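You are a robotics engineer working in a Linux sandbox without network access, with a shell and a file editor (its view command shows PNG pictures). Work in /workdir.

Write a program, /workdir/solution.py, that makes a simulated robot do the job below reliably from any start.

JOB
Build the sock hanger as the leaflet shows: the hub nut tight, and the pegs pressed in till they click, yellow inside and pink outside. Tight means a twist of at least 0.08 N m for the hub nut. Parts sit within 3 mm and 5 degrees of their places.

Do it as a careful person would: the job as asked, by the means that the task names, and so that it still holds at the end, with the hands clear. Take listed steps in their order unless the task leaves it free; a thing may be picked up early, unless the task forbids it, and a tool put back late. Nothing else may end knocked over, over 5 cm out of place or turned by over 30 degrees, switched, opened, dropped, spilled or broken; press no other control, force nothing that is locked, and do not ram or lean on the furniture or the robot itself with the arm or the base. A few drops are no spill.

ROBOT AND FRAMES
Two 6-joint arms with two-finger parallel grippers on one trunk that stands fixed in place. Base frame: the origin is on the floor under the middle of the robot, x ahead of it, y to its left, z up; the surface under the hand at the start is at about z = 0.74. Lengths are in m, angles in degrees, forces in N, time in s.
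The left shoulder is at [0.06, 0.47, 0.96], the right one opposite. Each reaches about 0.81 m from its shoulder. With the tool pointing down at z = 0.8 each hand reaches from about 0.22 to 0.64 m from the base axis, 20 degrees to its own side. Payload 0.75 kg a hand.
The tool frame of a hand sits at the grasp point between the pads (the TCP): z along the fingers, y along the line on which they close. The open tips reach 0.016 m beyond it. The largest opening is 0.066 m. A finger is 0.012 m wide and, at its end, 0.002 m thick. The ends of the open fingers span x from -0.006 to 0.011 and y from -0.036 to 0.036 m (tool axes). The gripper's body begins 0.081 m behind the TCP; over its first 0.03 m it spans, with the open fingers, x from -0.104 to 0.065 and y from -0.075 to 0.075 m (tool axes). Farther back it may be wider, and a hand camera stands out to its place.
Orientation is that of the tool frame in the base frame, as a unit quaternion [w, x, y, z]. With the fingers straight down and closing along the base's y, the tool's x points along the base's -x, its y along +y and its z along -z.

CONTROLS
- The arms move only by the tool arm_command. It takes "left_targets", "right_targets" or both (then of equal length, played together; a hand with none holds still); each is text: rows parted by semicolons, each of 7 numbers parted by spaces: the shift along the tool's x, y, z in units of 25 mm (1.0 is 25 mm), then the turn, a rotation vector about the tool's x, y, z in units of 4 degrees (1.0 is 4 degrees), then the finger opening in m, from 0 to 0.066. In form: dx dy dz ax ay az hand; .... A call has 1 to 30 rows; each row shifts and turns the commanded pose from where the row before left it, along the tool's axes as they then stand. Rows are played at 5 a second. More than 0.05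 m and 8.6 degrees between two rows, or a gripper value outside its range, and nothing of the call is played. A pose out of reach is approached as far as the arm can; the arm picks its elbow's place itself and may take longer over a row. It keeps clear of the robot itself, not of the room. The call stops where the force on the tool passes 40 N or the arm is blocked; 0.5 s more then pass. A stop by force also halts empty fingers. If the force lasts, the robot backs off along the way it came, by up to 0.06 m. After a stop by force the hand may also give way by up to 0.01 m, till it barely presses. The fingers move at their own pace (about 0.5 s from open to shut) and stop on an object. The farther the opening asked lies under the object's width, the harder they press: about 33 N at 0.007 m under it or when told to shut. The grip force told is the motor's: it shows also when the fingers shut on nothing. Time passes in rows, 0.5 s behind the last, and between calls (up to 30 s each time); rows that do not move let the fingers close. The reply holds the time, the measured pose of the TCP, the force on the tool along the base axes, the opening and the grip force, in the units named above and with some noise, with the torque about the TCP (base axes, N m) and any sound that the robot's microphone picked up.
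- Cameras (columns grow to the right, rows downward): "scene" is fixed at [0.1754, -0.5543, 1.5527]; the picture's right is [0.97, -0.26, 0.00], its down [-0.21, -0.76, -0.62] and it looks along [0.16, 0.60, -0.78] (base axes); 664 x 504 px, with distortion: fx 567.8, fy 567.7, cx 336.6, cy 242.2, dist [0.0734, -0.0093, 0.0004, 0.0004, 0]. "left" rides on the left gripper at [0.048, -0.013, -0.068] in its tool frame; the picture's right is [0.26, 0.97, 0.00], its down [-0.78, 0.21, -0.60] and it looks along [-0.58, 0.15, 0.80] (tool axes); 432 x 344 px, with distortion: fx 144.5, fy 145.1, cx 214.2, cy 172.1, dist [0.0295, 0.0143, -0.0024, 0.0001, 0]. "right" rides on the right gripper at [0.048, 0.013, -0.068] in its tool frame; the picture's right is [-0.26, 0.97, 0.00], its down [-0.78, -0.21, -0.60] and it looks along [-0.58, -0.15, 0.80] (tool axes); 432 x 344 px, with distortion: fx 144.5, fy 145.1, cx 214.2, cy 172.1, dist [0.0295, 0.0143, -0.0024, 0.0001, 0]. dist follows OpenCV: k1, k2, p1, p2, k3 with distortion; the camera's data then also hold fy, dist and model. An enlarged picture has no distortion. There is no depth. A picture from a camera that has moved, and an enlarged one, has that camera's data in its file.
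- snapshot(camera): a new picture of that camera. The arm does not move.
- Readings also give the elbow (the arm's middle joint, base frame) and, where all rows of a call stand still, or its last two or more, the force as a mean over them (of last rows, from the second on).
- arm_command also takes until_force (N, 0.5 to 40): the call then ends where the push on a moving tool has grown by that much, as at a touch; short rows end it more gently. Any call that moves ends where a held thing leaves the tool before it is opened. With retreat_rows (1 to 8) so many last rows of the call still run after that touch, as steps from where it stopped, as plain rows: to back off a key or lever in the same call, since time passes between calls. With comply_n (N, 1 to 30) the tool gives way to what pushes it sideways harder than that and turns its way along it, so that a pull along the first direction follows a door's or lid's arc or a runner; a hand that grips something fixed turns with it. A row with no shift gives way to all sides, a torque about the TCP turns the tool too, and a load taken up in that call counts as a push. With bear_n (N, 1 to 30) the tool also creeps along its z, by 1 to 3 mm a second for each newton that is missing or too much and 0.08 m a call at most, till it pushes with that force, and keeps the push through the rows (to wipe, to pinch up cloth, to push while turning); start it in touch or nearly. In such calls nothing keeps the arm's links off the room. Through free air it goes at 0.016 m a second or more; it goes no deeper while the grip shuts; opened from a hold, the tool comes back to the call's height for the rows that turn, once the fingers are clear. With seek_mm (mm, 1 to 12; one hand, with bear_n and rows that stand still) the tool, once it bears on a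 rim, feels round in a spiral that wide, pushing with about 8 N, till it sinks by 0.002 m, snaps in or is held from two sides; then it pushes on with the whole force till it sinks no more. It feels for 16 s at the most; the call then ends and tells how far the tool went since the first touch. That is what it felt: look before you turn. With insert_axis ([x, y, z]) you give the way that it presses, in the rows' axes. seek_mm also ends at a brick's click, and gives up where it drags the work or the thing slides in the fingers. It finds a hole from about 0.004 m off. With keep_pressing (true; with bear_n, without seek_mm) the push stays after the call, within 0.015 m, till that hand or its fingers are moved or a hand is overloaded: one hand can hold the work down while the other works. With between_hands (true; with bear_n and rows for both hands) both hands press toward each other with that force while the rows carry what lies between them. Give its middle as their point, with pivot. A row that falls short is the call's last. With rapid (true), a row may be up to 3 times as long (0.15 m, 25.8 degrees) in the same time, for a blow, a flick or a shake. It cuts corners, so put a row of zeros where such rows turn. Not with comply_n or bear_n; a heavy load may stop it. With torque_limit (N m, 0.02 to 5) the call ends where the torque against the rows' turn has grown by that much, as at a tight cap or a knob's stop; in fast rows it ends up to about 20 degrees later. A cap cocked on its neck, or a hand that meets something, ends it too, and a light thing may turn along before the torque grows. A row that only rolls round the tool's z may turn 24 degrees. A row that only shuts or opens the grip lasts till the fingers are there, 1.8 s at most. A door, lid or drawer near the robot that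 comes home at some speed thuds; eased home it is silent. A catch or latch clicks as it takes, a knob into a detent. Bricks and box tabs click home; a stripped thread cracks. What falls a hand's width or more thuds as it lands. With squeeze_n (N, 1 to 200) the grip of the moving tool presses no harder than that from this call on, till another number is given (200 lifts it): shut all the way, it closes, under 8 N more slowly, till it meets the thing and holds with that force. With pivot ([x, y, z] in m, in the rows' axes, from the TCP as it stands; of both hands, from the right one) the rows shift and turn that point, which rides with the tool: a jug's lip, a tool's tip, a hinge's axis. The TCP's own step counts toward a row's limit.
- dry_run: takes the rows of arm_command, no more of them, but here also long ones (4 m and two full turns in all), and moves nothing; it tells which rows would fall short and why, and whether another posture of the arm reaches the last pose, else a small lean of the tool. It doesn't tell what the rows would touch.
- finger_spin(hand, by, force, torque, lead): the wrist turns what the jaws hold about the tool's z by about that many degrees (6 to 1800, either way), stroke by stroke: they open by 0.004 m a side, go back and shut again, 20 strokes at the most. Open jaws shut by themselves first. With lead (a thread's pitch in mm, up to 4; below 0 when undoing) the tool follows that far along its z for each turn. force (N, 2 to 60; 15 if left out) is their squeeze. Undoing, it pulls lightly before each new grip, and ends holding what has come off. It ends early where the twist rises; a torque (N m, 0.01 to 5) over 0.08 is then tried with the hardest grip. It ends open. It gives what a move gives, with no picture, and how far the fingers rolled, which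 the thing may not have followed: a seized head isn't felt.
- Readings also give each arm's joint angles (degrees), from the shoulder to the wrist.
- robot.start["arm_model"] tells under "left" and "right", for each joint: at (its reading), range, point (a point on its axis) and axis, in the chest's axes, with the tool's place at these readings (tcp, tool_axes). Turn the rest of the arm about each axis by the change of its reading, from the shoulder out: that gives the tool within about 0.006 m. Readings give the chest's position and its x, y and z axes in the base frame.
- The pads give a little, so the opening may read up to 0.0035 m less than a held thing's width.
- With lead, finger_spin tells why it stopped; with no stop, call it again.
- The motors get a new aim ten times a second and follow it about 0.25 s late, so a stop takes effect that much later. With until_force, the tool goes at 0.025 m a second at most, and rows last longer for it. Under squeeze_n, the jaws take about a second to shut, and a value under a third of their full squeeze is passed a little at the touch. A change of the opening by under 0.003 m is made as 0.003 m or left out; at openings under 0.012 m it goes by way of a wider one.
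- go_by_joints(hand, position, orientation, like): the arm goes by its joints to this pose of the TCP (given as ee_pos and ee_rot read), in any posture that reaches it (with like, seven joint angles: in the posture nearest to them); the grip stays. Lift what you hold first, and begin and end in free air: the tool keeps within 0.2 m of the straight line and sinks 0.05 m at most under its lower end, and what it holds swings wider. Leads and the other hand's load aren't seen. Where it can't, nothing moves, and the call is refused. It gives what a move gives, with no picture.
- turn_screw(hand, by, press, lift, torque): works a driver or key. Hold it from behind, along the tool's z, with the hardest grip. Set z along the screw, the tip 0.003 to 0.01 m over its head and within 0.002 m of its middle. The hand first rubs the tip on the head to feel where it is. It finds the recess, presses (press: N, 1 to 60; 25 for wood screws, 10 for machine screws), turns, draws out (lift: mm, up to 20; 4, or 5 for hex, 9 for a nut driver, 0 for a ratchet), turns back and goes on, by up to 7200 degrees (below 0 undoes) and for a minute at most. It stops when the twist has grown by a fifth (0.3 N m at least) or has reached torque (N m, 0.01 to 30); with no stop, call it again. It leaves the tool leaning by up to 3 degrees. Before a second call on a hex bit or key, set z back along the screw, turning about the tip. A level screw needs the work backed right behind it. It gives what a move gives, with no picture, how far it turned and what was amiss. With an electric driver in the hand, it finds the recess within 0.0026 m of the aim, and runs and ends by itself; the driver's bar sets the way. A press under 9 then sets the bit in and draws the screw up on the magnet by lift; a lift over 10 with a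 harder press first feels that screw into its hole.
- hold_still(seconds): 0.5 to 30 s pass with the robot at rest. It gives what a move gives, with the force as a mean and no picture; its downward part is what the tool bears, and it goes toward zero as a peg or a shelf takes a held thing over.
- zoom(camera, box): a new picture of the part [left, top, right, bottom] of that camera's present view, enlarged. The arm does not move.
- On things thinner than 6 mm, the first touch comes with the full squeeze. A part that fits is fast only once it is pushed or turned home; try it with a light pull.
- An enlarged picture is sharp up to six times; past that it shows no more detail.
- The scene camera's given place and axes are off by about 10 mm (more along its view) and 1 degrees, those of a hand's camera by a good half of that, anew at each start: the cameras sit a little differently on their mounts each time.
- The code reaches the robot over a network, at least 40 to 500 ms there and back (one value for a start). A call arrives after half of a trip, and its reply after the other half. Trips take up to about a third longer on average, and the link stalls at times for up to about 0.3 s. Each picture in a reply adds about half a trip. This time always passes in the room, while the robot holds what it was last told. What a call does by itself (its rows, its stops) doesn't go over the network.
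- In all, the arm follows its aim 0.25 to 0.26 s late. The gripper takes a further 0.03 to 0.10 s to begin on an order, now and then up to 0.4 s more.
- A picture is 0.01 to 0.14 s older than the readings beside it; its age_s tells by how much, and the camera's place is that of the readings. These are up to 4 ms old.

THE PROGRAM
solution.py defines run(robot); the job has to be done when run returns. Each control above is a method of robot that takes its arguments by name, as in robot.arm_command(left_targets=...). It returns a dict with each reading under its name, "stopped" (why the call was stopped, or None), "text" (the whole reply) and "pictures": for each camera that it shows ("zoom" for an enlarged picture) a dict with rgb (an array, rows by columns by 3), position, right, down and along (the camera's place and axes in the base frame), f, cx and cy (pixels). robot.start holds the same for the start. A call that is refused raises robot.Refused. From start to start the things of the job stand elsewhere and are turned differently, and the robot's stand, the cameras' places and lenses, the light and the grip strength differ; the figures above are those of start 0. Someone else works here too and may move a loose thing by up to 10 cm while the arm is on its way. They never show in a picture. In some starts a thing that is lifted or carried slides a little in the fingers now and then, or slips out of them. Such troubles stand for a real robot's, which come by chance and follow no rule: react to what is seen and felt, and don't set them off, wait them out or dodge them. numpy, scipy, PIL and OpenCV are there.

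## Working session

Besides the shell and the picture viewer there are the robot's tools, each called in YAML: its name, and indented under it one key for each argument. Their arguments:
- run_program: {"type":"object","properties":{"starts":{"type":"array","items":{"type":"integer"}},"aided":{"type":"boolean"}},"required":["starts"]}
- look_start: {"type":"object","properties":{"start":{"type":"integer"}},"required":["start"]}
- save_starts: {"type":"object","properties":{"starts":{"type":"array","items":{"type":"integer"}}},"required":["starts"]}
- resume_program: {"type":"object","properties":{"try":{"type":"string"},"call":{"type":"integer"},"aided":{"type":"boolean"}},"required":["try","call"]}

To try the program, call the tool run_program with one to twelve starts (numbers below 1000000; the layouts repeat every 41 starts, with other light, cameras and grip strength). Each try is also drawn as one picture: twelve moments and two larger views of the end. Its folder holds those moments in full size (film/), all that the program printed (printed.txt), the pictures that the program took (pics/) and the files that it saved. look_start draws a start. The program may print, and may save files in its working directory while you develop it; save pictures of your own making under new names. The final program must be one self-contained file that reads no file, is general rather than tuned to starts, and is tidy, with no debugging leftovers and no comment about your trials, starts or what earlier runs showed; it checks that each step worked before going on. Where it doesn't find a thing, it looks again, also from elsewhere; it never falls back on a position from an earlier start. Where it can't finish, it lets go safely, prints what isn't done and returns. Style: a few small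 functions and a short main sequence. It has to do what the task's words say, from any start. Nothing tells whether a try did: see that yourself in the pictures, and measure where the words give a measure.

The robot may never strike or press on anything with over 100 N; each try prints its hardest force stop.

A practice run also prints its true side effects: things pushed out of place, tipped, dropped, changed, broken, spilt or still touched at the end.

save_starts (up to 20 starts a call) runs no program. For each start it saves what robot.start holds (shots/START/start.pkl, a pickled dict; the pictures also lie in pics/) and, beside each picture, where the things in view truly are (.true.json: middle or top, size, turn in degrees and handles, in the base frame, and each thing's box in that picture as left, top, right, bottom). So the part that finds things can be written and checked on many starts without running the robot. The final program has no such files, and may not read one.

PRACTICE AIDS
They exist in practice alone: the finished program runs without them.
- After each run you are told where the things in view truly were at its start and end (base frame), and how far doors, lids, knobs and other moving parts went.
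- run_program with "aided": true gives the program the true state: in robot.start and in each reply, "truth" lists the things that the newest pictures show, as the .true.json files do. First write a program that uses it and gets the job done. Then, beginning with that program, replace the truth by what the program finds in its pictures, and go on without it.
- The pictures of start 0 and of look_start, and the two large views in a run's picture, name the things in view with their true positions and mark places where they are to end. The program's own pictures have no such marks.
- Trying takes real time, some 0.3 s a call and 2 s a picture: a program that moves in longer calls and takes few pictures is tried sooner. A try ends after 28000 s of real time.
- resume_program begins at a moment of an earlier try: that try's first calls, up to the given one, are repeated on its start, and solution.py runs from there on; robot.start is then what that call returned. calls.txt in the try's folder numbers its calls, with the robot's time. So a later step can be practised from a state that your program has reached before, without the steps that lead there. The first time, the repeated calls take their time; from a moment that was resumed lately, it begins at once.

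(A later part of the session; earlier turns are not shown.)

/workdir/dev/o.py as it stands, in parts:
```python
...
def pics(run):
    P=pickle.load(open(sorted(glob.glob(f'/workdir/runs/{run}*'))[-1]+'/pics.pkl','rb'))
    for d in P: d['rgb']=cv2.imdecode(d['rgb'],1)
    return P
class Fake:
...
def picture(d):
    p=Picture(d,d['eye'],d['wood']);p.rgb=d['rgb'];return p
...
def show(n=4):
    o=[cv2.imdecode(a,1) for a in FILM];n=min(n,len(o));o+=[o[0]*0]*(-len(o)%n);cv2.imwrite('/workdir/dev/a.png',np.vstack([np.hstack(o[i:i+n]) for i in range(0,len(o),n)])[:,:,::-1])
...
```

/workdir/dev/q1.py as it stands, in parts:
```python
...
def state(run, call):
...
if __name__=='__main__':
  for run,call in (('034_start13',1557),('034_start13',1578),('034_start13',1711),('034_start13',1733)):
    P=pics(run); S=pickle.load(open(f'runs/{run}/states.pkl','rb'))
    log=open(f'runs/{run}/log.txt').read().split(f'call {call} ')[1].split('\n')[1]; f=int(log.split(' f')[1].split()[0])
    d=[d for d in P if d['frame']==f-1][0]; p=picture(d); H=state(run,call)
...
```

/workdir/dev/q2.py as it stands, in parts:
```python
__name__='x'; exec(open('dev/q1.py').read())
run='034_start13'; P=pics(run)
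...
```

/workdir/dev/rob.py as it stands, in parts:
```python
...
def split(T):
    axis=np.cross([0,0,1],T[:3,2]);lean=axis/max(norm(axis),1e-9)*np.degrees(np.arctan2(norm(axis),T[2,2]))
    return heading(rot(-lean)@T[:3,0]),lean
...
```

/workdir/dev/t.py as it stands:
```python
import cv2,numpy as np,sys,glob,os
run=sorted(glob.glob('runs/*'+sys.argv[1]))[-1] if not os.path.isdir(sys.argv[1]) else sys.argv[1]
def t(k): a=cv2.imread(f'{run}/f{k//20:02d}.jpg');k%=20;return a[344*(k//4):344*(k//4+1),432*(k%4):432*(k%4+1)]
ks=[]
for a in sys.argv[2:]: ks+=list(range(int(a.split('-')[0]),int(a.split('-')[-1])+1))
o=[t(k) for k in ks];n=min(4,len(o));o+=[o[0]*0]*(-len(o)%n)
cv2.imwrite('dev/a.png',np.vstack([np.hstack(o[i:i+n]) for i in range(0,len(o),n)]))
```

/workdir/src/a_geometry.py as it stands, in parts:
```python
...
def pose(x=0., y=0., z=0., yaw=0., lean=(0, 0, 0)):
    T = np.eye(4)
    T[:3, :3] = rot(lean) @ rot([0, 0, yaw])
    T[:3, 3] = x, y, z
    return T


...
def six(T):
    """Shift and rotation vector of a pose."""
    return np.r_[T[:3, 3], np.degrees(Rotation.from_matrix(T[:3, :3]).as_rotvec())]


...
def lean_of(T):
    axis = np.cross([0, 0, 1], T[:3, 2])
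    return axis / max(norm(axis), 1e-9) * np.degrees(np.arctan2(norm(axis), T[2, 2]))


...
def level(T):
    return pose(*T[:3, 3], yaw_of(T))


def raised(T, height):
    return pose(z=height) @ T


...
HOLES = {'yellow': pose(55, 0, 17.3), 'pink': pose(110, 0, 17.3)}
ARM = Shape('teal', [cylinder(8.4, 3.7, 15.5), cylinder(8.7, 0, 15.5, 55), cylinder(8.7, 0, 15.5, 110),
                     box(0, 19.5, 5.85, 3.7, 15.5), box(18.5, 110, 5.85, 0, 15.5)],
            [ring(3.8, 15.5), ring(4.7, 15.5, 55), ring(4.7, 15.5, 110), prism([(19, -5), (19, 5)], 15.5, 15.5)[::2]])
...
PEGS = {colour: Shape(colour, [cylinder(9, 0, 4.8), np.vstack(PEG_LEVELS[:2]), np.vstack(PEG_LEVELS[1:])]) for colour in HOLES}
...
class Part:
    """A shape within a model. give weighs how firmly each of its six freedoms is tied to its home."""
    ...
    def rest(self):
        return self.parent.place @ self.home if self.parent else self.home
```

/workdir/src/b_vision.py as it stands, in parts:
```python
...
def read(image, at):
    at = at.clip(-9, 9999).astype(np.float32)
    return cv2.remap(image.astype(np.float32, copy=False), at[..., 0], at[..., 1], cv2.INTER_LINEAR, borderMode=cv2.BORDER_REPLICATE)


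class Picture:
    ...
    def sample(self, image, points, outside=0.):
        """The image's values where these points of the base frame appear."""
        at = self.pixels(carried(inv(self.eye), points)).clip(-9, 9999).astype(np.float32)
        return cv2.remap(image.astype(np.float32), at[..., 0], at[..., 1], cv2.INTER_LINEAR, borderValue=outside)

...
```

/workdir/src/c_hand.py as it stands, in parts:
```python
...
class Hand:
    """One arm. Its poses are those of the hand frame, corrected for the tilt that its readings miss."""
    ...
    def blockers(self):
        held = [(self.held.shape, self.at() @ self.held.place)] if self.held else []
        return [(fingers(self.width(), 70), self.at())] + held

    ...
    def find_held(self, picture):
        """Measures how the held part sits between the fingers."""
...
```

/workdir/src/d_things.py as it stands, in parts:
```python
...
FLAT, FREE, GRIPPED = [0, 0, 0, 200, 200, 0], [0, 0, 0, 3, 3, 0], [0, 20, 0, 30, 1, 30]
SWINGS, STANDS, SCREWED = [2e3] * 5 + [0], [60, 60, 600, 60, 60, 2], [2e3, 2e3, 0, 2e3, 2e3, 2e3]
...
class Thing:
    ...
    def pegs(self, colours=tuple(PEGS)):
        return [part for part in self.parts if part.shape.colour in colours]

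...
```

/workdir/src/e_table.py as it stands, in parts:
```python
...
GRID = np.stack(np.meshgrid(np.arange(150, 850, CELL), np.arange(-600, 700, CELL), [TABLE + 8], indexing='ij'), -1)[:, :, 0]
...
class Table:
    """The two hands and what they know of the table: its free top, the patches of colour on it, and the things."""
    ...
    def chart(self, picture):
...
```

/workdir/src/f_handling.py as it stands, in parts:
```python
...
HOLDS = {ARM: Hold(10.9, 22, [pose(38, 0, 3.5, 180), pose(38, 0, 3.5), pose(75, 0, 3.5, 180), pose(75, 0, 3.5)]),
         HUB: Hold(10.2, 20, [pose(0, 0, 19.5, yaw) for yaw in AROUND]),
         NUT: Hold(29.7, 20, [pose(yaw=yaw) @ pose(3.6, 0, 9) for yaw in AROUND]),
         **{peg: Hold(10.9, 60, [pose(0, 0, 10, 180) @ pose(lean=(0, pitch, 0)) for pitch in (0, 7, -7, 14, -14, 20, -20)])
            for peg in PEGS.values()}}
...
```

View /workdir/dev/a.png

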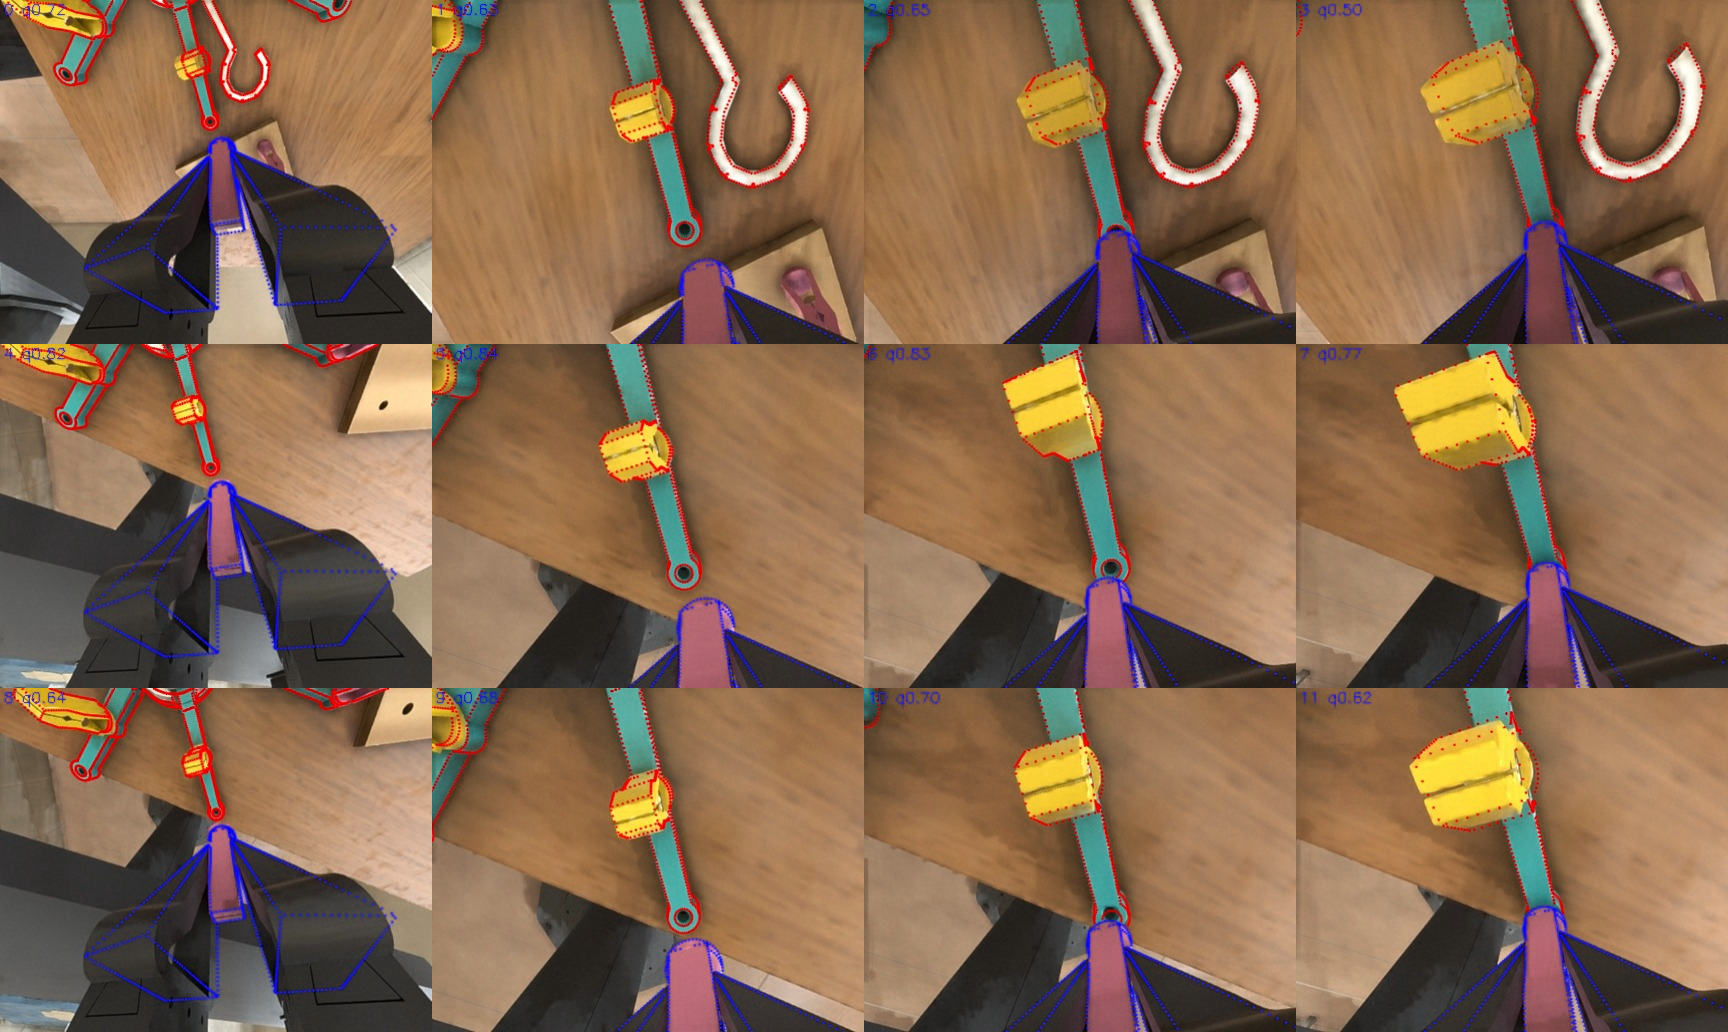

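```bash
cd /workdir && cat > dev/q3.py <<'EOF'
__name__='x'; exec(open('dev/q1.py').read())
fit0=fit; fit=_fit
def sequences(run):
    """pink insertions of a run: state call, frames"""
    P=pics(run); out=[]; call=None; hub=None
    L=open(f'runs/{run}/log.txt').read().split('== set_peg call ')[1:]
    for block in L:
        call=int(block.split()[0]); H=state(run,call)
        if len(H.pegs())<6 or 'compare' not in block: continue
        fs=[int(l.split(' f')[1].split()[0]) for l in block.split('\n') if l.startswith('  compare')]
        hub=[l for l in block.split('compare')[0].split('\n') if l.startswith(' inspect hub') and 'True' in l]
        if hub:
            l=hub[-1]; H.pose=pose(*[float(v) for v in l.split('[')[2].split(']')[0].split()],float(l.split(']')[2].split()[0]))
            for a,s in zip(H.arms,l.split('[')[3].split(']')[0].split()): a.place=a.home@pose(yaw=float(s))
        for p in H.pegs(): p.home=raised(p.home,1.8); p.place=p.rest()
        i0=max(i for i,d in enumerate(P) if d['frame']<fs[0])-1
        i1=max(i for i,d in enumerate(P) if d['frame']<fs[min(3,len(fs)-1)])
        out.append((call,H,P[i0:i1+1]))
    return out
import copy
def replay(call,H,seq,local,give,draw_=False):
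    global fit
    out=[]; C=np.eye(4); saved=[(p,p.place) for p in H.parts]; T=H.pose
    held=Part(PEGS['pink'],inv(HOLDS[PEGS['pink']].grips[0]),GRIPPED); parts=H.parts; last=None
    for i,d in enumerate(seq):
        K=pose(*d['at'][:3,3],lean=lean_of(C))@pose(*-d['at'][:3,3]) if i and 0 else np.eye(4)
        p=picture(d); h=Fake(d); h.held=held
        if i: Hand.find_held(h,p)
        f=fit0 if draw_ else _fit
        tip=d['at']@held.place
        if i==0:
            T,q=f(p,parts,[T],h.blockers(),25,FREE)
            arm=min(H.arms,key=lambda a:norm((T@a.place@HOLES['pink']-tip)[:2,3]))
            if local:
                T=T@arm.place; arm2=Part(ARM); peg=[x for x in H.pegs() if x.parent is arm][0]
                parts=[arm2,Part(peg.shape,peg.home,STANDS)]; parts[1].place=inv(arm.place)@peg.place; arm=arm2
            T=level(T)
        else: T,q=f(p,parts,[level(T)],h.blockers(),0,give)
        hole=T@arm.place@HOLES['pink']
        out.append(f"q{q:.2f} {six(inv(hole)@tip)[:3]}"+(f" d{hole[:3,3]-last}" if i>1 else '')); last=hole[:3,3]
    for p,a in saved: p.place=a
    print(call,' | '.join(out[1:]))
if sys.argv[1:]==['go']:
  S=sequences('034_start13')+sequences('034_start34')[:4]+sequences('034_start1')[:3]
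  for local,give,BONUS,RIMW,REACHES in ((0,FLAT,4,2,(14,10,8,6,5,3,2,2)),(1,FLAT,4,2,(14,10,8,6,5,3,2,2)),(1,FREE,4,2,(14,10,8,6,5,3,2,2)),(1,FREE,4,2,(24,18,14,10,8,6,5,3,2,2))):
    print(local,give,BONUS,RIMW,REACHES)
    for k,s in enumerate(S): replay(*s,local,give,len(REACHES)>8 and k in (0,3,4,5))
  show()
EOF
python dev/q3.py go
```

```text
0 [0, 0, 0, 200, 200, 0] 4 2 (14, 10, 8, 6, 5, 3, 2, 2)
1521 q0.69 [-3.2  8.3 69.7] | q0.60 [-2.1  0.4 19.9] d[-0.3  0.8 -0.1]
1557 q0.70 [-8.2  2.  71.4]
1578 q0.70 [-10.8   1.3  72. ] | q0.59 [ 0.6  0.5 25. ] d[-0.7  0.4 -0.7] | q0.63 [-0.2  0.3  7.7] d[ 0.2  0.7 -0.4] | q0.61 [-0.  -0.4  4.8] d[0.4 0.2 0.1]
1613 q0.82 [-5.2 10.1 73.2] | q0.85 [ 3.2 -3.  20.6] d[1.  2.  1.9] | q0.80 [ 0.9 -0.4  4.7] d[ 0.5  0.2 -1.1]
1661 q0.66 [-8.5  5.6 73.6] | q0.64 [-1.6 -2.  19.2] d[-1.8  0.1  4.4] | q0.53 [-3.3 -0.8 -0.9] d[-0.3  0.4  2.7]
1040 q0.87 [-14.7  -6.8  62.8] | q0.82 [-5.6 -1.4 25.5] d[ 1.  -1.2 -1.4] | q0.79 [-4.9  0.7 10.7] d[ 0.6  0.2 -0.3] | q0.83 [-5.   0.8  8.9] d[ 0.2 -0.3 -0.3]
1124 q0.59 [-15.6 -23.3  71.7]
1159 q0.89 [ -8.5 -10.6  68.4] | q0.88 [ 4.3 -2.  22.6] d[-0.1 -1.3 -0.3] | q0.74 [-0.9  0.5  8.4] d[1.3 1.3 0.4]
1190 q0.64 [ 2.9  7.5 66.5] | q0.55 [-1.3 -5.1 21.7] d[-1.2 -2.  -0.2] | q0.70 [-0.6  0.4  8.3] d[ 1.  -0.3  0.4]
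1035 q0.33 [ 78.   10.5 183.8] | q0.26 [ 78.1  11.7 176.7] d[ 1.2 -0.   7.3] | q0.09 [-201.3  -22.8   86.2] d[23.7  0.  -6.2] | q0.12 [-189.6  -26.7   55.7] d[-6.7 -0.3  0.6] | q0.26 [-78.   52.7 168.9] d[ 9.9 -1.3  6.9] | q0.13 [-75.8  53.3 167.3] d[-3.9  1.2  3.1]
1084 q0.09 [ 12.6 -56.9  27.7] | q0.13 [  9.3 -46.9   4.3] d[11.7  5.8  8.3] | q0.14 [  2.5 -57.8   1.7] d[-10.8   1.5  -0.9] | q0.11 [ -2.8 -61.3  81.9] d[-2.9 -1.7 -0.6] | q0.00 [-248.5 -176.4   94.5] d[-0.6 -0.1  0. ]
1168 q0.00 [ 77.5 104.5  37.5] | q0.22 [-40.7  72.9 158.3] d[ 6.3 -7.7  2.1] | q0.20 [-43.5  75.  166.3] d[ 2.5 -1.3 -7.6] | q0.15 [ -47.1 -138.7  172.3] d[-2.3 -1.5 -4.1] | q0.25 [ -46.1 -133.2  173.2] d[ 0.7 -5.4 -0.6] | q0.00 [ 68.  135.7  51. ] d[ 0.  0. -0.]
1 [0, 0, 0, 200, 200, 0] 4 2 (14, 10, 8, 6, 5, 3, 2, 2)
1521 q0.69 [-3.2  8.3 69.7] | q0.75 [-2.4 -0.  16.1] d[0.1 0.5 3.8]
1557 q0.73 [-8.7  2.  68.2]
1578 q0.84 [-11.    1.3  71.6] | q0.69 [ 0.5  0.5 25. ] d[-0.7  0.4 -1.1] | q0.68 [-0.1 -0.3  7.5] d[ 0.8  0.9 -0.1] | q0.62 [-0.  -0.4  4.8] d[-0.2  0.  -0.2]
1613 q0.77 [-4.8  9.9 71. ] | q0.79 [ 2.9 -3.  19.5] d[0.3 1.5 0.8] | q0.74 [ 0.9 -0.3  4.8] d[ 0.7  0.4 -2.3]
1661 q0.57 [-8.9  5.7 74.3] | q0.69 [-1.7 -2.1 18.6] d[-1.5  0.2  5.8] | q0.58 [-3.1 -0.5 -0.9] d[-0.3  0.8  2.1]
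1040 q0.85 [-14.9  -6.8  63.4] | q0.74 [-5.4 -1.3 25.7] d[ 1.1 -0.8 -1. ] | q0.78 [-5.   1.  10.5] d[0.3 0.  0.1] | q0.78 [-5.1  1.   8.2] d[ 0.2 -0.3  0.3]
1124 q0.88 [-14.6 -23.3  68.4]
1159 q0.90 [ -8.5 -10.7  68.6] | q0.86 [ 4.4 -2.  22.6] d[-0.  -1.3 -0. ] | q0.74 [-0.9  0.5  8.4] d[1.4 1.3 0.4]
1190 q0.59 [ 3.1  7.5 66. ] | q0.51 [-1.2 -5.  21.2] d[-1.2 -1.9 -0.1] | q0.58 [-0.5  0.7  8.6] d[ 1.1 -0.2 -0.4]
1035 q0.41 [ 56.8   1.3 186.2] | q0.38 [ 57.3 -11.7 201.9] d[ -3.2  -2.1 -15.5] | q0.00 [-223.3   30.3  105.2] d[-0. -0.  0.] | q0.00 [-213.6   22.8   75.3] d[ 0. -0.  0.] | q0.42 [-74.9  65.5 204.2] d[ 2.5  3.  -8.8] | q0.36 [-72.4  75.1 216.6] d[  1.2   4.9 -10.9]
1084 q0.00 [ 12.9 -61.1  31.2] | q0.00 [  8.9 -64.3  16.1] d[0. 0. 0.] | q0.00 [  8.8 -64.3  12.6] d[0. 0. 0.] | q0.18 [  0.6 -65.9  90. ] d[-1.2  0.1  2.2] | q0.00 [-248.2 -172.8  102.6] d[ 0. -0.  0.]
1168 q0.00 [ 77.5 104.5  37.5] | q0.20 [-42.   72.6 159.1] d[ 6.7 -7.7  1.3] | q0.18 [-41.5  74.9 163.8] d[ 0.8 -1.4 -4.3] | q0.20 [ -45.6 -136.   175.1] d[-1.6 -4.7 -9.4] | q0.45 [ -43.6 -135.4  175.7] d[ 1.5 -0.9 -0.4] | q0.00 [ 63.8 136.2  53.5] d[-0.  0. -0.]
1 [0, 0, 0, 3, 3, 0] 4 2 (14, 10, 8, 6, 5, 3, 2, 2)
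1521 q0.73 [-3.3  5.6 70.8] | q0.75 [-2.1 -0.3 16.1] d[0.1 0.9 4.6]
1557 q0.86 [-9.5  2.  70.8]
1578 q0.88 [-11.7   1.1  71.7] | q0.62 [ 0.6  0.4 24.8] d[-0.7  0.6 -0.6] | q0.68 [ 0.1 -0.3  8.9] d[ 0.7  1.  -1.8] | q0.61 [ 0.2 -0.4  6.2] d[-0.1 -0.  -0.1]
1613 q0.83 [-4.4 10.9 72.2] | q0.74 [ 2.  -2.7 21.2] d[0.4 1.5 0.4] | q0.82 [0.7 0.2 5.1] d[ 0.6  0.7 -1. ]
1661 q0.78 [-11.5   6.2  72.8] | q0.76 [-0.5 -1.8 22.9] d[-0.4  1.4  0.4] | q0.74 [-1.9 -0.9  1.7] d[-0.4 -0.   3.8]
1040 q0.84 [-15.6  -7.5  60.8] | q0.59 [-6.  -1.5 20.2] d[ 0.8 -2.   2.4] | q0.80 [-5.3  0.7 10.5] d[ 0.6  0.5 -5.5] | q0.82 [-5.5  0.6  8. ] d[ 0.4 -0.4  0.4]
1124 q0.91 [-14.5 -23.6  68.3]
1159 q0.86 [ -8.3 -10.8  68.6] | q0.87 [ 4.4 -2.  22.6] d[-0.1 -1.4 -0. ] | q0.74 [-0.9  0.6  8.6] d[1.5 1.3 0.1]
1190 q0.78 [ 2.8  5.7 66.3] | q0.71 [-1.2 -5.7 20.4] d[-1.1 -2.2  0.6] | q0.77 [-0.5 -0.   7.4] d[ 1.  -0.4  0.1]
1035 q0.40 [ 58.1   1.9 184.6] | q0.44 [ 57.4 -17.6 195.4] d[ -4.4  -1.5 -10.9] | q0.00 [-223.    27.7   98.7] d[0.4 0.1 0.2] | q0.00 [-213.3   20.3   68.9] d[0. 0. 0.] | q0.47 [-67.2  66.4 197.8] d[ 1.5 -0.9 -8.8] | q0.33 [-68.7  73.7 213.4] d[  3.2   2.9 -15.4]
1084 q0.00 [ 12.9 -61.1  31.2] | q0.00 [  8.9 -64.3  16.1] d[0. 0. 0.] | q0.00 [  8.8 -64.3  12.6] d[0. 0. 0.] | q0.23 [  2.6 -66.2  87.8] d[-0.3 -4.2  4.4] | q0.00 [-250.  -163.9  100.4] d[-0.  0. -0.]
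1168 q0.00 [ 77.5 104.5  37.5] | q0.21 [-41.4  71.7 156.9] d[ 5.4 -7.7  3.5] | q0.17 [-43.8  73.4 163.1] d[ 1.7 -1.4 -5.9] | q0.20 [ -43.4 -137.   176.8] d[ -1.   -4.  -11.4] | q0.53 [ -40.4 -136.6  176.9] d[ 1.4 -1.   0.1] | q0.00 [ 59.7 137.5  54.5] d[-0.  0.  0.]
1 [0, 0, 0, 3, 3, 0] 4 2 (24, 18, 14, 10, 8, 6, 5, 3, 2, 2)
1521 q0.73 [-3.3  5.6 70.8] | q0.75 [-2.1 -0.3 16.2] d[0.1 1.  4.5]
1557 q0.86 [-9.5  2.  70.8]
1578 q0.88 [-11.7   1.1  71.8] | q0.61 [ 0.6  0.4 24.9] d[-0.7  0.7 -0.6] | q0.70 [ 0.  -0.3  9. ] d[ 0.7  0.9 -1.6] | q0.63 [ 0.2 -0.4  6.2] d[-0.2 -0.  -0.2]
1613 q0.83 [-4.4 10.9 72.2] | q0.85 [ 3.  -2.5 21.2] d[0.5 1.7 0.3] | q0.83 [0.7 0.2 5. ] d[ 0.4  0.5 -1. ]
1661 q0.79 [-11.5   6.2  72.8] | q0.74 [-0.6 -1.8 23. ] d[-0.5  1.3  0.3] | q0.74 [-2.1 -1.   1.4] d[-0.4 -0.2  4.1]
1040 q0.88 [-15.3  -7.5  61.4] | q0.75 [-5.5 -1.2 25.6] d[ 1.  -1.  -2.6] | q0.82 [-5.3  0.7 10.4] d[ 0.6 -0.1  0. ] | q0.55 [-5.7 -0.3  7.2] d[ 1.1 -1.   1.2]
1124 q0.90 [-14.5 -23.6  68.3]
1159 q0.86 [ -8.3 -10.8  68.6] | q0.87 [ 4.3 -2.  22.6] d[-0.1 -1.4  0. ] | q0.73 [-0.9  0.6  8.6] d[1.4 1.3 0.1]
1190 q0.78 [ 2.8  5.7 66.3] | q0.72 [-1.2 -5.7 20.4] d[-1.1 -2.2  0.6] | q0.77 [-0.5 -0.   7.4] d[ 1.  -0.4  0.2]
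1035 q0.52 [ 50.7 -15.1 192.7] | q0.42 [ 63.2  -9.6 213.7] d[  4.5 -10.7 -20.8] | q0.46 [-219.1   27.5  116.7] d[3.2 1.9 0.4] | q0.00 [-209.3   20.2   86.8] d[-0.   0.  -0.1] | q0.40 [-66.2  73.8 208.3] d[-0.4  4.5 -1.9] | q0.34 [-72.2  82.1 217.2] d[10.5 10.3 -5.9]
1084 q0.00 [  7.1 -75.   19.3] | q0.00 [  2.8 -77.7   4.2] d[ 0. -0.  0.] | q0.00 [  2.7 -77.7   0.8] d[0. 0. 0.] | q0.28 [ -0.4 -65.8  68.8] d[10.8  4.5 11.5] | q0.00 [-252.4 -164.7   81.4] d[ 0.  0. -0.]
1168 q0.00 [ 97.4 101.7  50.1] | q0.20 [-21.9  75.8 165.4] d[ 8.3 -6.   7.7] | q0.11 [-35.   76.8 160.8] d[6.9 1.  4.8] | q0.27 [ -33.  -131.2  160.1] d[ 2.1 -7.1  2.9] | q0.56 [ -31.  -130.9  159.9] d[ 1.5 -0.9  0.2] | q0.00 [ 61.1 146.4  37.7] d[ 0. -0. -0.]
```

```bash
cd /workdir && cat > dev/q4.py <<'EOF'
exec(open('dev/o.py').read())
P=pics('034_start30'); S=[d for d in P if d['side']=='left' and d['at'][2,3]>990 and 660<d['clock']<735][:4]
o=[]
for d in S:
    p=picture(d); t=Table.__new__(Table); t.patches=[]; top=t.chart(p)
    im=np.dstack([top.astype(np.uint8)*120]*3); im[p.sample(p.masks['teal'],GRID)>.5]=(0,255,255)
    o.append(np.vstack([cv2.resize(d['rgb'],(432,344)),cv2.resize(im[::-1,::-1],(432,232),interpolation=0)])); print(d['at'][:3,3],[(c,len(x),x.mean(0)[:2]) for c,x in t.patches])
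cv2.imwrite('dev/a.png',np.hstack(o)[:,:,::-1])
EOF
python dev/q4.py
```

```text
[ 310.6  233.4 1032.2] [('white', 186, array([347. , 269.9])), ('white', 44, array([ 360.6, -206.1])), ('teal', 75, array([337.1, 218.9])), ('teal', 86, array([336.5, 364.3])), ('teal', 86, array([418. , 218.1])), ('teal', 86, array([421.3, 362. ])), ('teal', 74, array([459.3, 289.9]))]
[ 359.8  198.3 1029.9] [('white', 91, array([361.6, 288.1])), ('white', 421, array([ 486.3, -172.6])), ('teal', 41, array([351., 245.])), ('teal', 49, array([351.5, 336.7])), ('teal', 84, array([416.8, 217.7])), ('teal', 83, array([420. , 360.4])), ('teal', 84, array([459.3, 288.9]))]
[ 399.7  170.2 1032.4] [('white', 241, array([ 502.3, -146. ])), ('teal', 63, array([477.5, 287.8]))]
[ 307.7  161.9 1026.2] [('white', 148, array([331.4, 270.6])), ('teal', 80, array([337.1, 221.6])), ('teal', 97, array([336.7, 362.8])), ('teal', 177, array([434.2, 253.5])), ('teal', 84, array([418. , 359.4])), ('peg', 34, array([ 270.4, -167.2])), ('peg', 56, array([ 322.2, -184.2]))]
```

View /workdir/dev/a.png

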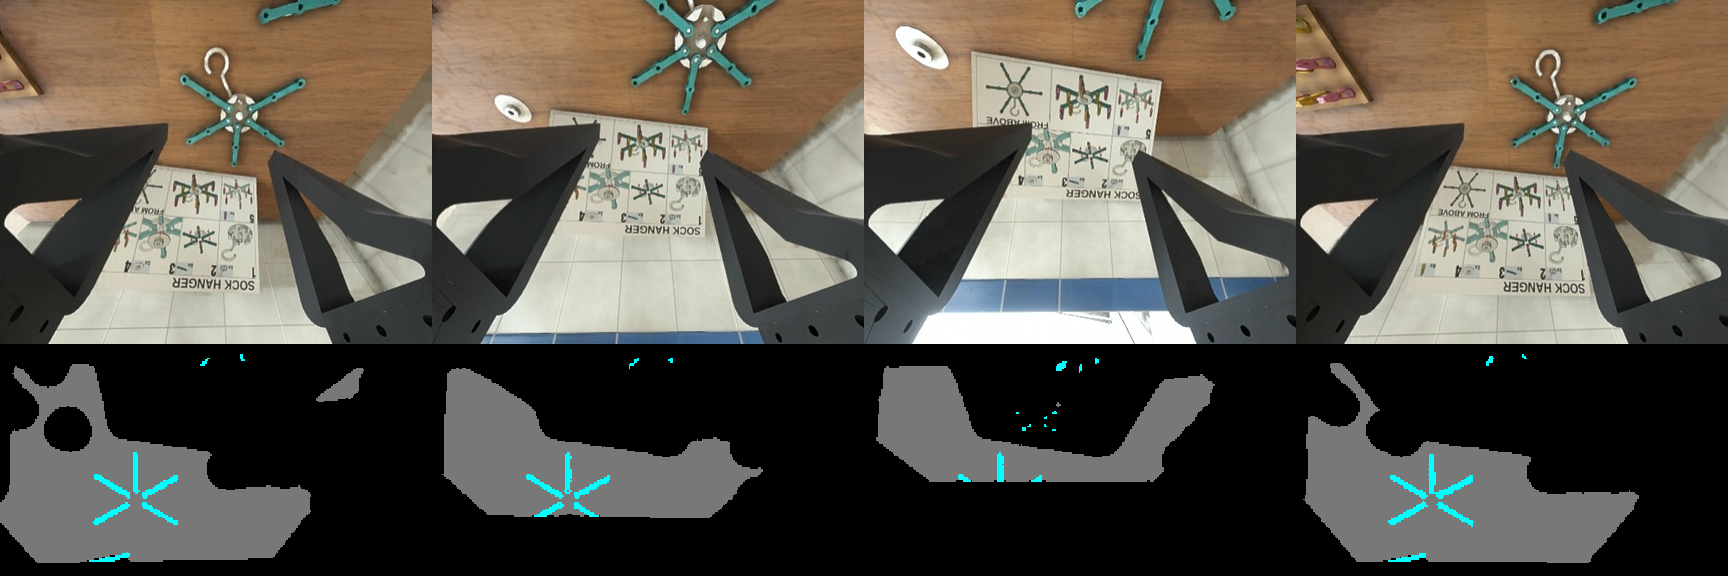

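```bash
cd /workdir && grep -v "^  compare\|^  leave\|snap" runs/034_start13/log.txt | cut -c1-130 | sed -n '1,/start_nut/p'; grep -h "stroke" runs/034_start1/log.txt runs/034_start34/log.txt; grep -n -B4 "board is not where" runs/034_start34/log.txt | cut -c1-120
```

```text
 inspect hub f6 t54 [ 675. -470.] False q0.14 
 inspect hub f9 t67 [600. 165.] True q0.86 left [601.2 180.3 742. ] -100 
 inspect peg board f12 t81 [ 485. -190.] True q0.88 right [ 490.8 -206.4  741.9] 33 
 inspect nut f14 t119 [ 560. -520.] False q0.22 
 inspect nut f16 t128 [490. -15.] True q0.70 right [504.  -12.7 748.2] -1 
tilts [array([-1.2, -0.1, -0. ]), array([-3.9,  1.7,  0. ])]
== seat_arm call 73 t128
  take f19 t167 left hub [604.8 190.4 741.9] q0.79 gap 10.3 lean 16 [-1.   1.7  0.5]
  put f19 t184 [470. 310. 742.] -21
 inspect hub f22 t193 [470. 310.] True q0.80 left [471.  304.9 742.9] -20 
 inspect arm f24 t212 [446.9 240.9] True q0.89 left [414.6 242.  742.6] -14 
  take f26 t233 left arm [363.  254.7 742.3] q0.89 gap 10.7 lean 0 [-1.1 -0.7  0. ]
== seat_arm call 162 t267
 inspect arm f38 t289 [494.5 402.9] True q0.94 left [483.6 438.8 741.7] 70 
  take f40 t315 left arm [460.6 393.1 741.9] q0.87 gap 10.7 lean 0 [0.3 0.1 0.8]
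== seat_arm call 216 t350
 inspect arm f52 t370 [575. 323.] True q0.94 left [583.2 353.6 742.7] -146 
  take f54 t393 left arm [623.5 394.2 742. ] q0.90 gap 10.7 lean 0 [-0.6  0.4 -0.4]
== seat_arm call 267 t431
  take f66 t470 left hub [473.  310.5 742.4] q0.84 gap 10.3 lean 0 [ 0.7 -1.4 -0.2]
  put f66 t484 [465.  425.  742.1] -6
 inspect hub f69 t491 [465. 425.] True q0.82 left [467.7 422.  744.9] -6 [ 9.8 -0.6  0.2]
  take f71 t531 left hub [466.9 425.6 743.8] q0.78 gap 10.3 lean 0 [-1.1  0.7  0.1]
  put f71 t550 [490.  260.  744.9] 94
 inspect hub f74 t557 [490. 260.] True q0.84 left [490.5 251.5 741.9] 95 [ 7.7  0.1 -2. ]
  take f76 t596 left hub [493.6 257.8 742.4] q0.85 gap 10.3 lean 0 [0.3 0.5 0.6]
  put f76 t614 [530.  380.  741.9] 49
 inspect hub f79 t622 [530. 380.] True q0.90 left [533.6 372.4 742.3] 50 [ 5.9  1.8 -4.3]
  take f81 t661 left hub [534.2 379.4 741.7] q0.84 gap 10.3 lean 0 [-0.4  0.2  0.2]
  put f81 t676 [460.  250.  742.3] 91
the hub does not get to a place with room; trying again
== seat_arm call 423 t676
 inspect hub f84 t684 [460. 250.] True q0.85 left [456.4 243.3 741.1] 92 [ 4.6  0.8 -5.1]
  take f86 t722 left hub [460.2 249.4 742.5] q0.82 gap 10.3 lean 0 [-0.2 -0.7  1.1]
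  put f86 t739 [530.  375.  741.1] 49
 inspect hub f89 t746 [530. 375.] True q0.89 left [531.  366.6 742.4] 48 [ 4.2  0.2 -3.5]
  take f91 t785 left hub [532.  373.4 741.7] q0.83 gap 10.3 lean 0 [-1.3  0.6 -0.5]
  put f91 t800 [455.  255.  742.4] 91
 inspect hub f94 t807 [455. 255.] True q0.85 left [453.9 248.5 742. ] 91 [ 3.  -0.9 -3. ]
  take f96 t845 left hub [457.2 253.5 742.5] q0.83 gap 10.3 lean 0 [-0.1  0.2  1.8]
  put f96 t862 [530. 380. 742.] 49
 inspect hub f99 t869 [530. 380.] True q0.90 left [533.4 373.6 742.2] 51 [-3.6 -3.4 -3.3]
  take f101 t907 left hub [534.8 381.2 742.3] q0.86 gap 10.3 lean 0 [ 0.1  0.2 -0.6]
  put f101 t923 [445.  245.  742.2] 30
the hub does not get to a place with room; trying again
== seat_arm call 582 t923
 inspect hub f104 t930 [445. 245.] True q0.88 left [444.9 236.7 742.5] 29 [ -2.   -2.7 -11.6]
 inspect arm f106 t948 [452.2 136.5] True q0.88 left [471.7 127.8 742.8] -20 
  take f108 t973 left arm [423.5 152.7 742.6] q0.89 gap 10.7 lean 0 [-0.4  0.3 -0.8]
== seat_arm call 640 t1006
 inspect arm f120 t1027 [389.  331.6] True q0.85 left [407.8 306.9 743.6] 107 
the arm is not where it was; trying again
== seat_arm call 659 t1035
 inspect hub f124 t1045 [456.2 246.1] True q0.88 left [445.  237.8 742.6] 29 [ -3.2  -2.9 -11.9  -0.3]
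  take f126 t1082 left hub [449.3 243.1 742.5] q0.86 gap 10.3 lean 0 [-1.   1.1 -0.2]
  put f126 t1098 [530.  395.  742.6] 51
 inspect hub f129 t1105 [530. 395.] True q0.88 left [529.7 385.4 742. ] 50 [ -2.3  -3.1 -10.7  -0.1]
  take f131 t1145 left hub [530.8 392.5 741.6] q0.81 gap 10.3 lean 0 [-1.   0.6  1. ]
  put f131 t1160 [425. 190. 742.] 83
 inspect hub f134 t1168 [425. 190.] True q0.80 left [428.1 185.3 744.7] 83 [ -4.9  -2.3 -10.7  -1.4]
 inspect arm f136 t1187 [329.9 148.4] True q0.73 left [330.3 141.7 744.4] -90 
  take f138 t1210 left arm [329.8 201.2 743.1] q0.85 gap 11.0 lean 0 [2.  0.8 2.1]
== seat_arm call 793 t1244
 inspect arm f151 t1266 [392.  341.3] True q0.92 left [371.7 372.1 742.2] -89 
  take f153 t1290 left arm [365.2 430.6 742.1] q0.86 gap 10.7 lean 0 [-0.8 -0.9  0.5]
== start_nut call 847 t1329
  stroke True -149 9.0 9.0 0.0 -3
  stroke True -149 7.2 7.3 0.09 -2
  stroke True -148 6.0 5.9 0.05 -2
  stroke True -148 4.7 4.7 -0.01 -2
  stroke True -149 3.7 2.9 0.05 0
  stroke True -149 1.6 0.6 0.02 -2
  stroke False -92 0.3 -1.0 -0.14 -33
  stroke True -150 10.4 9.4 -0.01 -1
  stroke True -150 8.3 8.1 -0.02 -2
  stroke True -150 7.0 6.8 0.05 -3
  stroke True -150 5.3 5.7 0.03 -2
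  stroke True -149 3.7 3.6 0.03 -1
  stroke True -149 2.6 2.3 0.03 -2
  stroke False -105 0.7 0.5 -0.1 -31
94-   >> 1204.4 ['heard: snap']
95-  peg yellow True 13.0
96-  leave f177 t1216 q0.77 part 0.98 [0.  0.2 0.  0.1 0.  0.6]
97-== set_peg call 757 t1216
98:the peg board is not where it was; trying again
--
126-   >> 1455.5 ['heard: snap']
127-  peg yellow True 22.4
128-  leave f224 t1470 q0.67 part 0.86 [-0.1  0.1 -0.   0.1 -0.1  0. ]
129-== set_peg call 928 t1470
130:the peg board is not where it was; trying again
```

```bash
cd /workdir && python dev/t.py runs/034_start34 177-178 224-225 402-403 407-408
```

```text
(no output)
```

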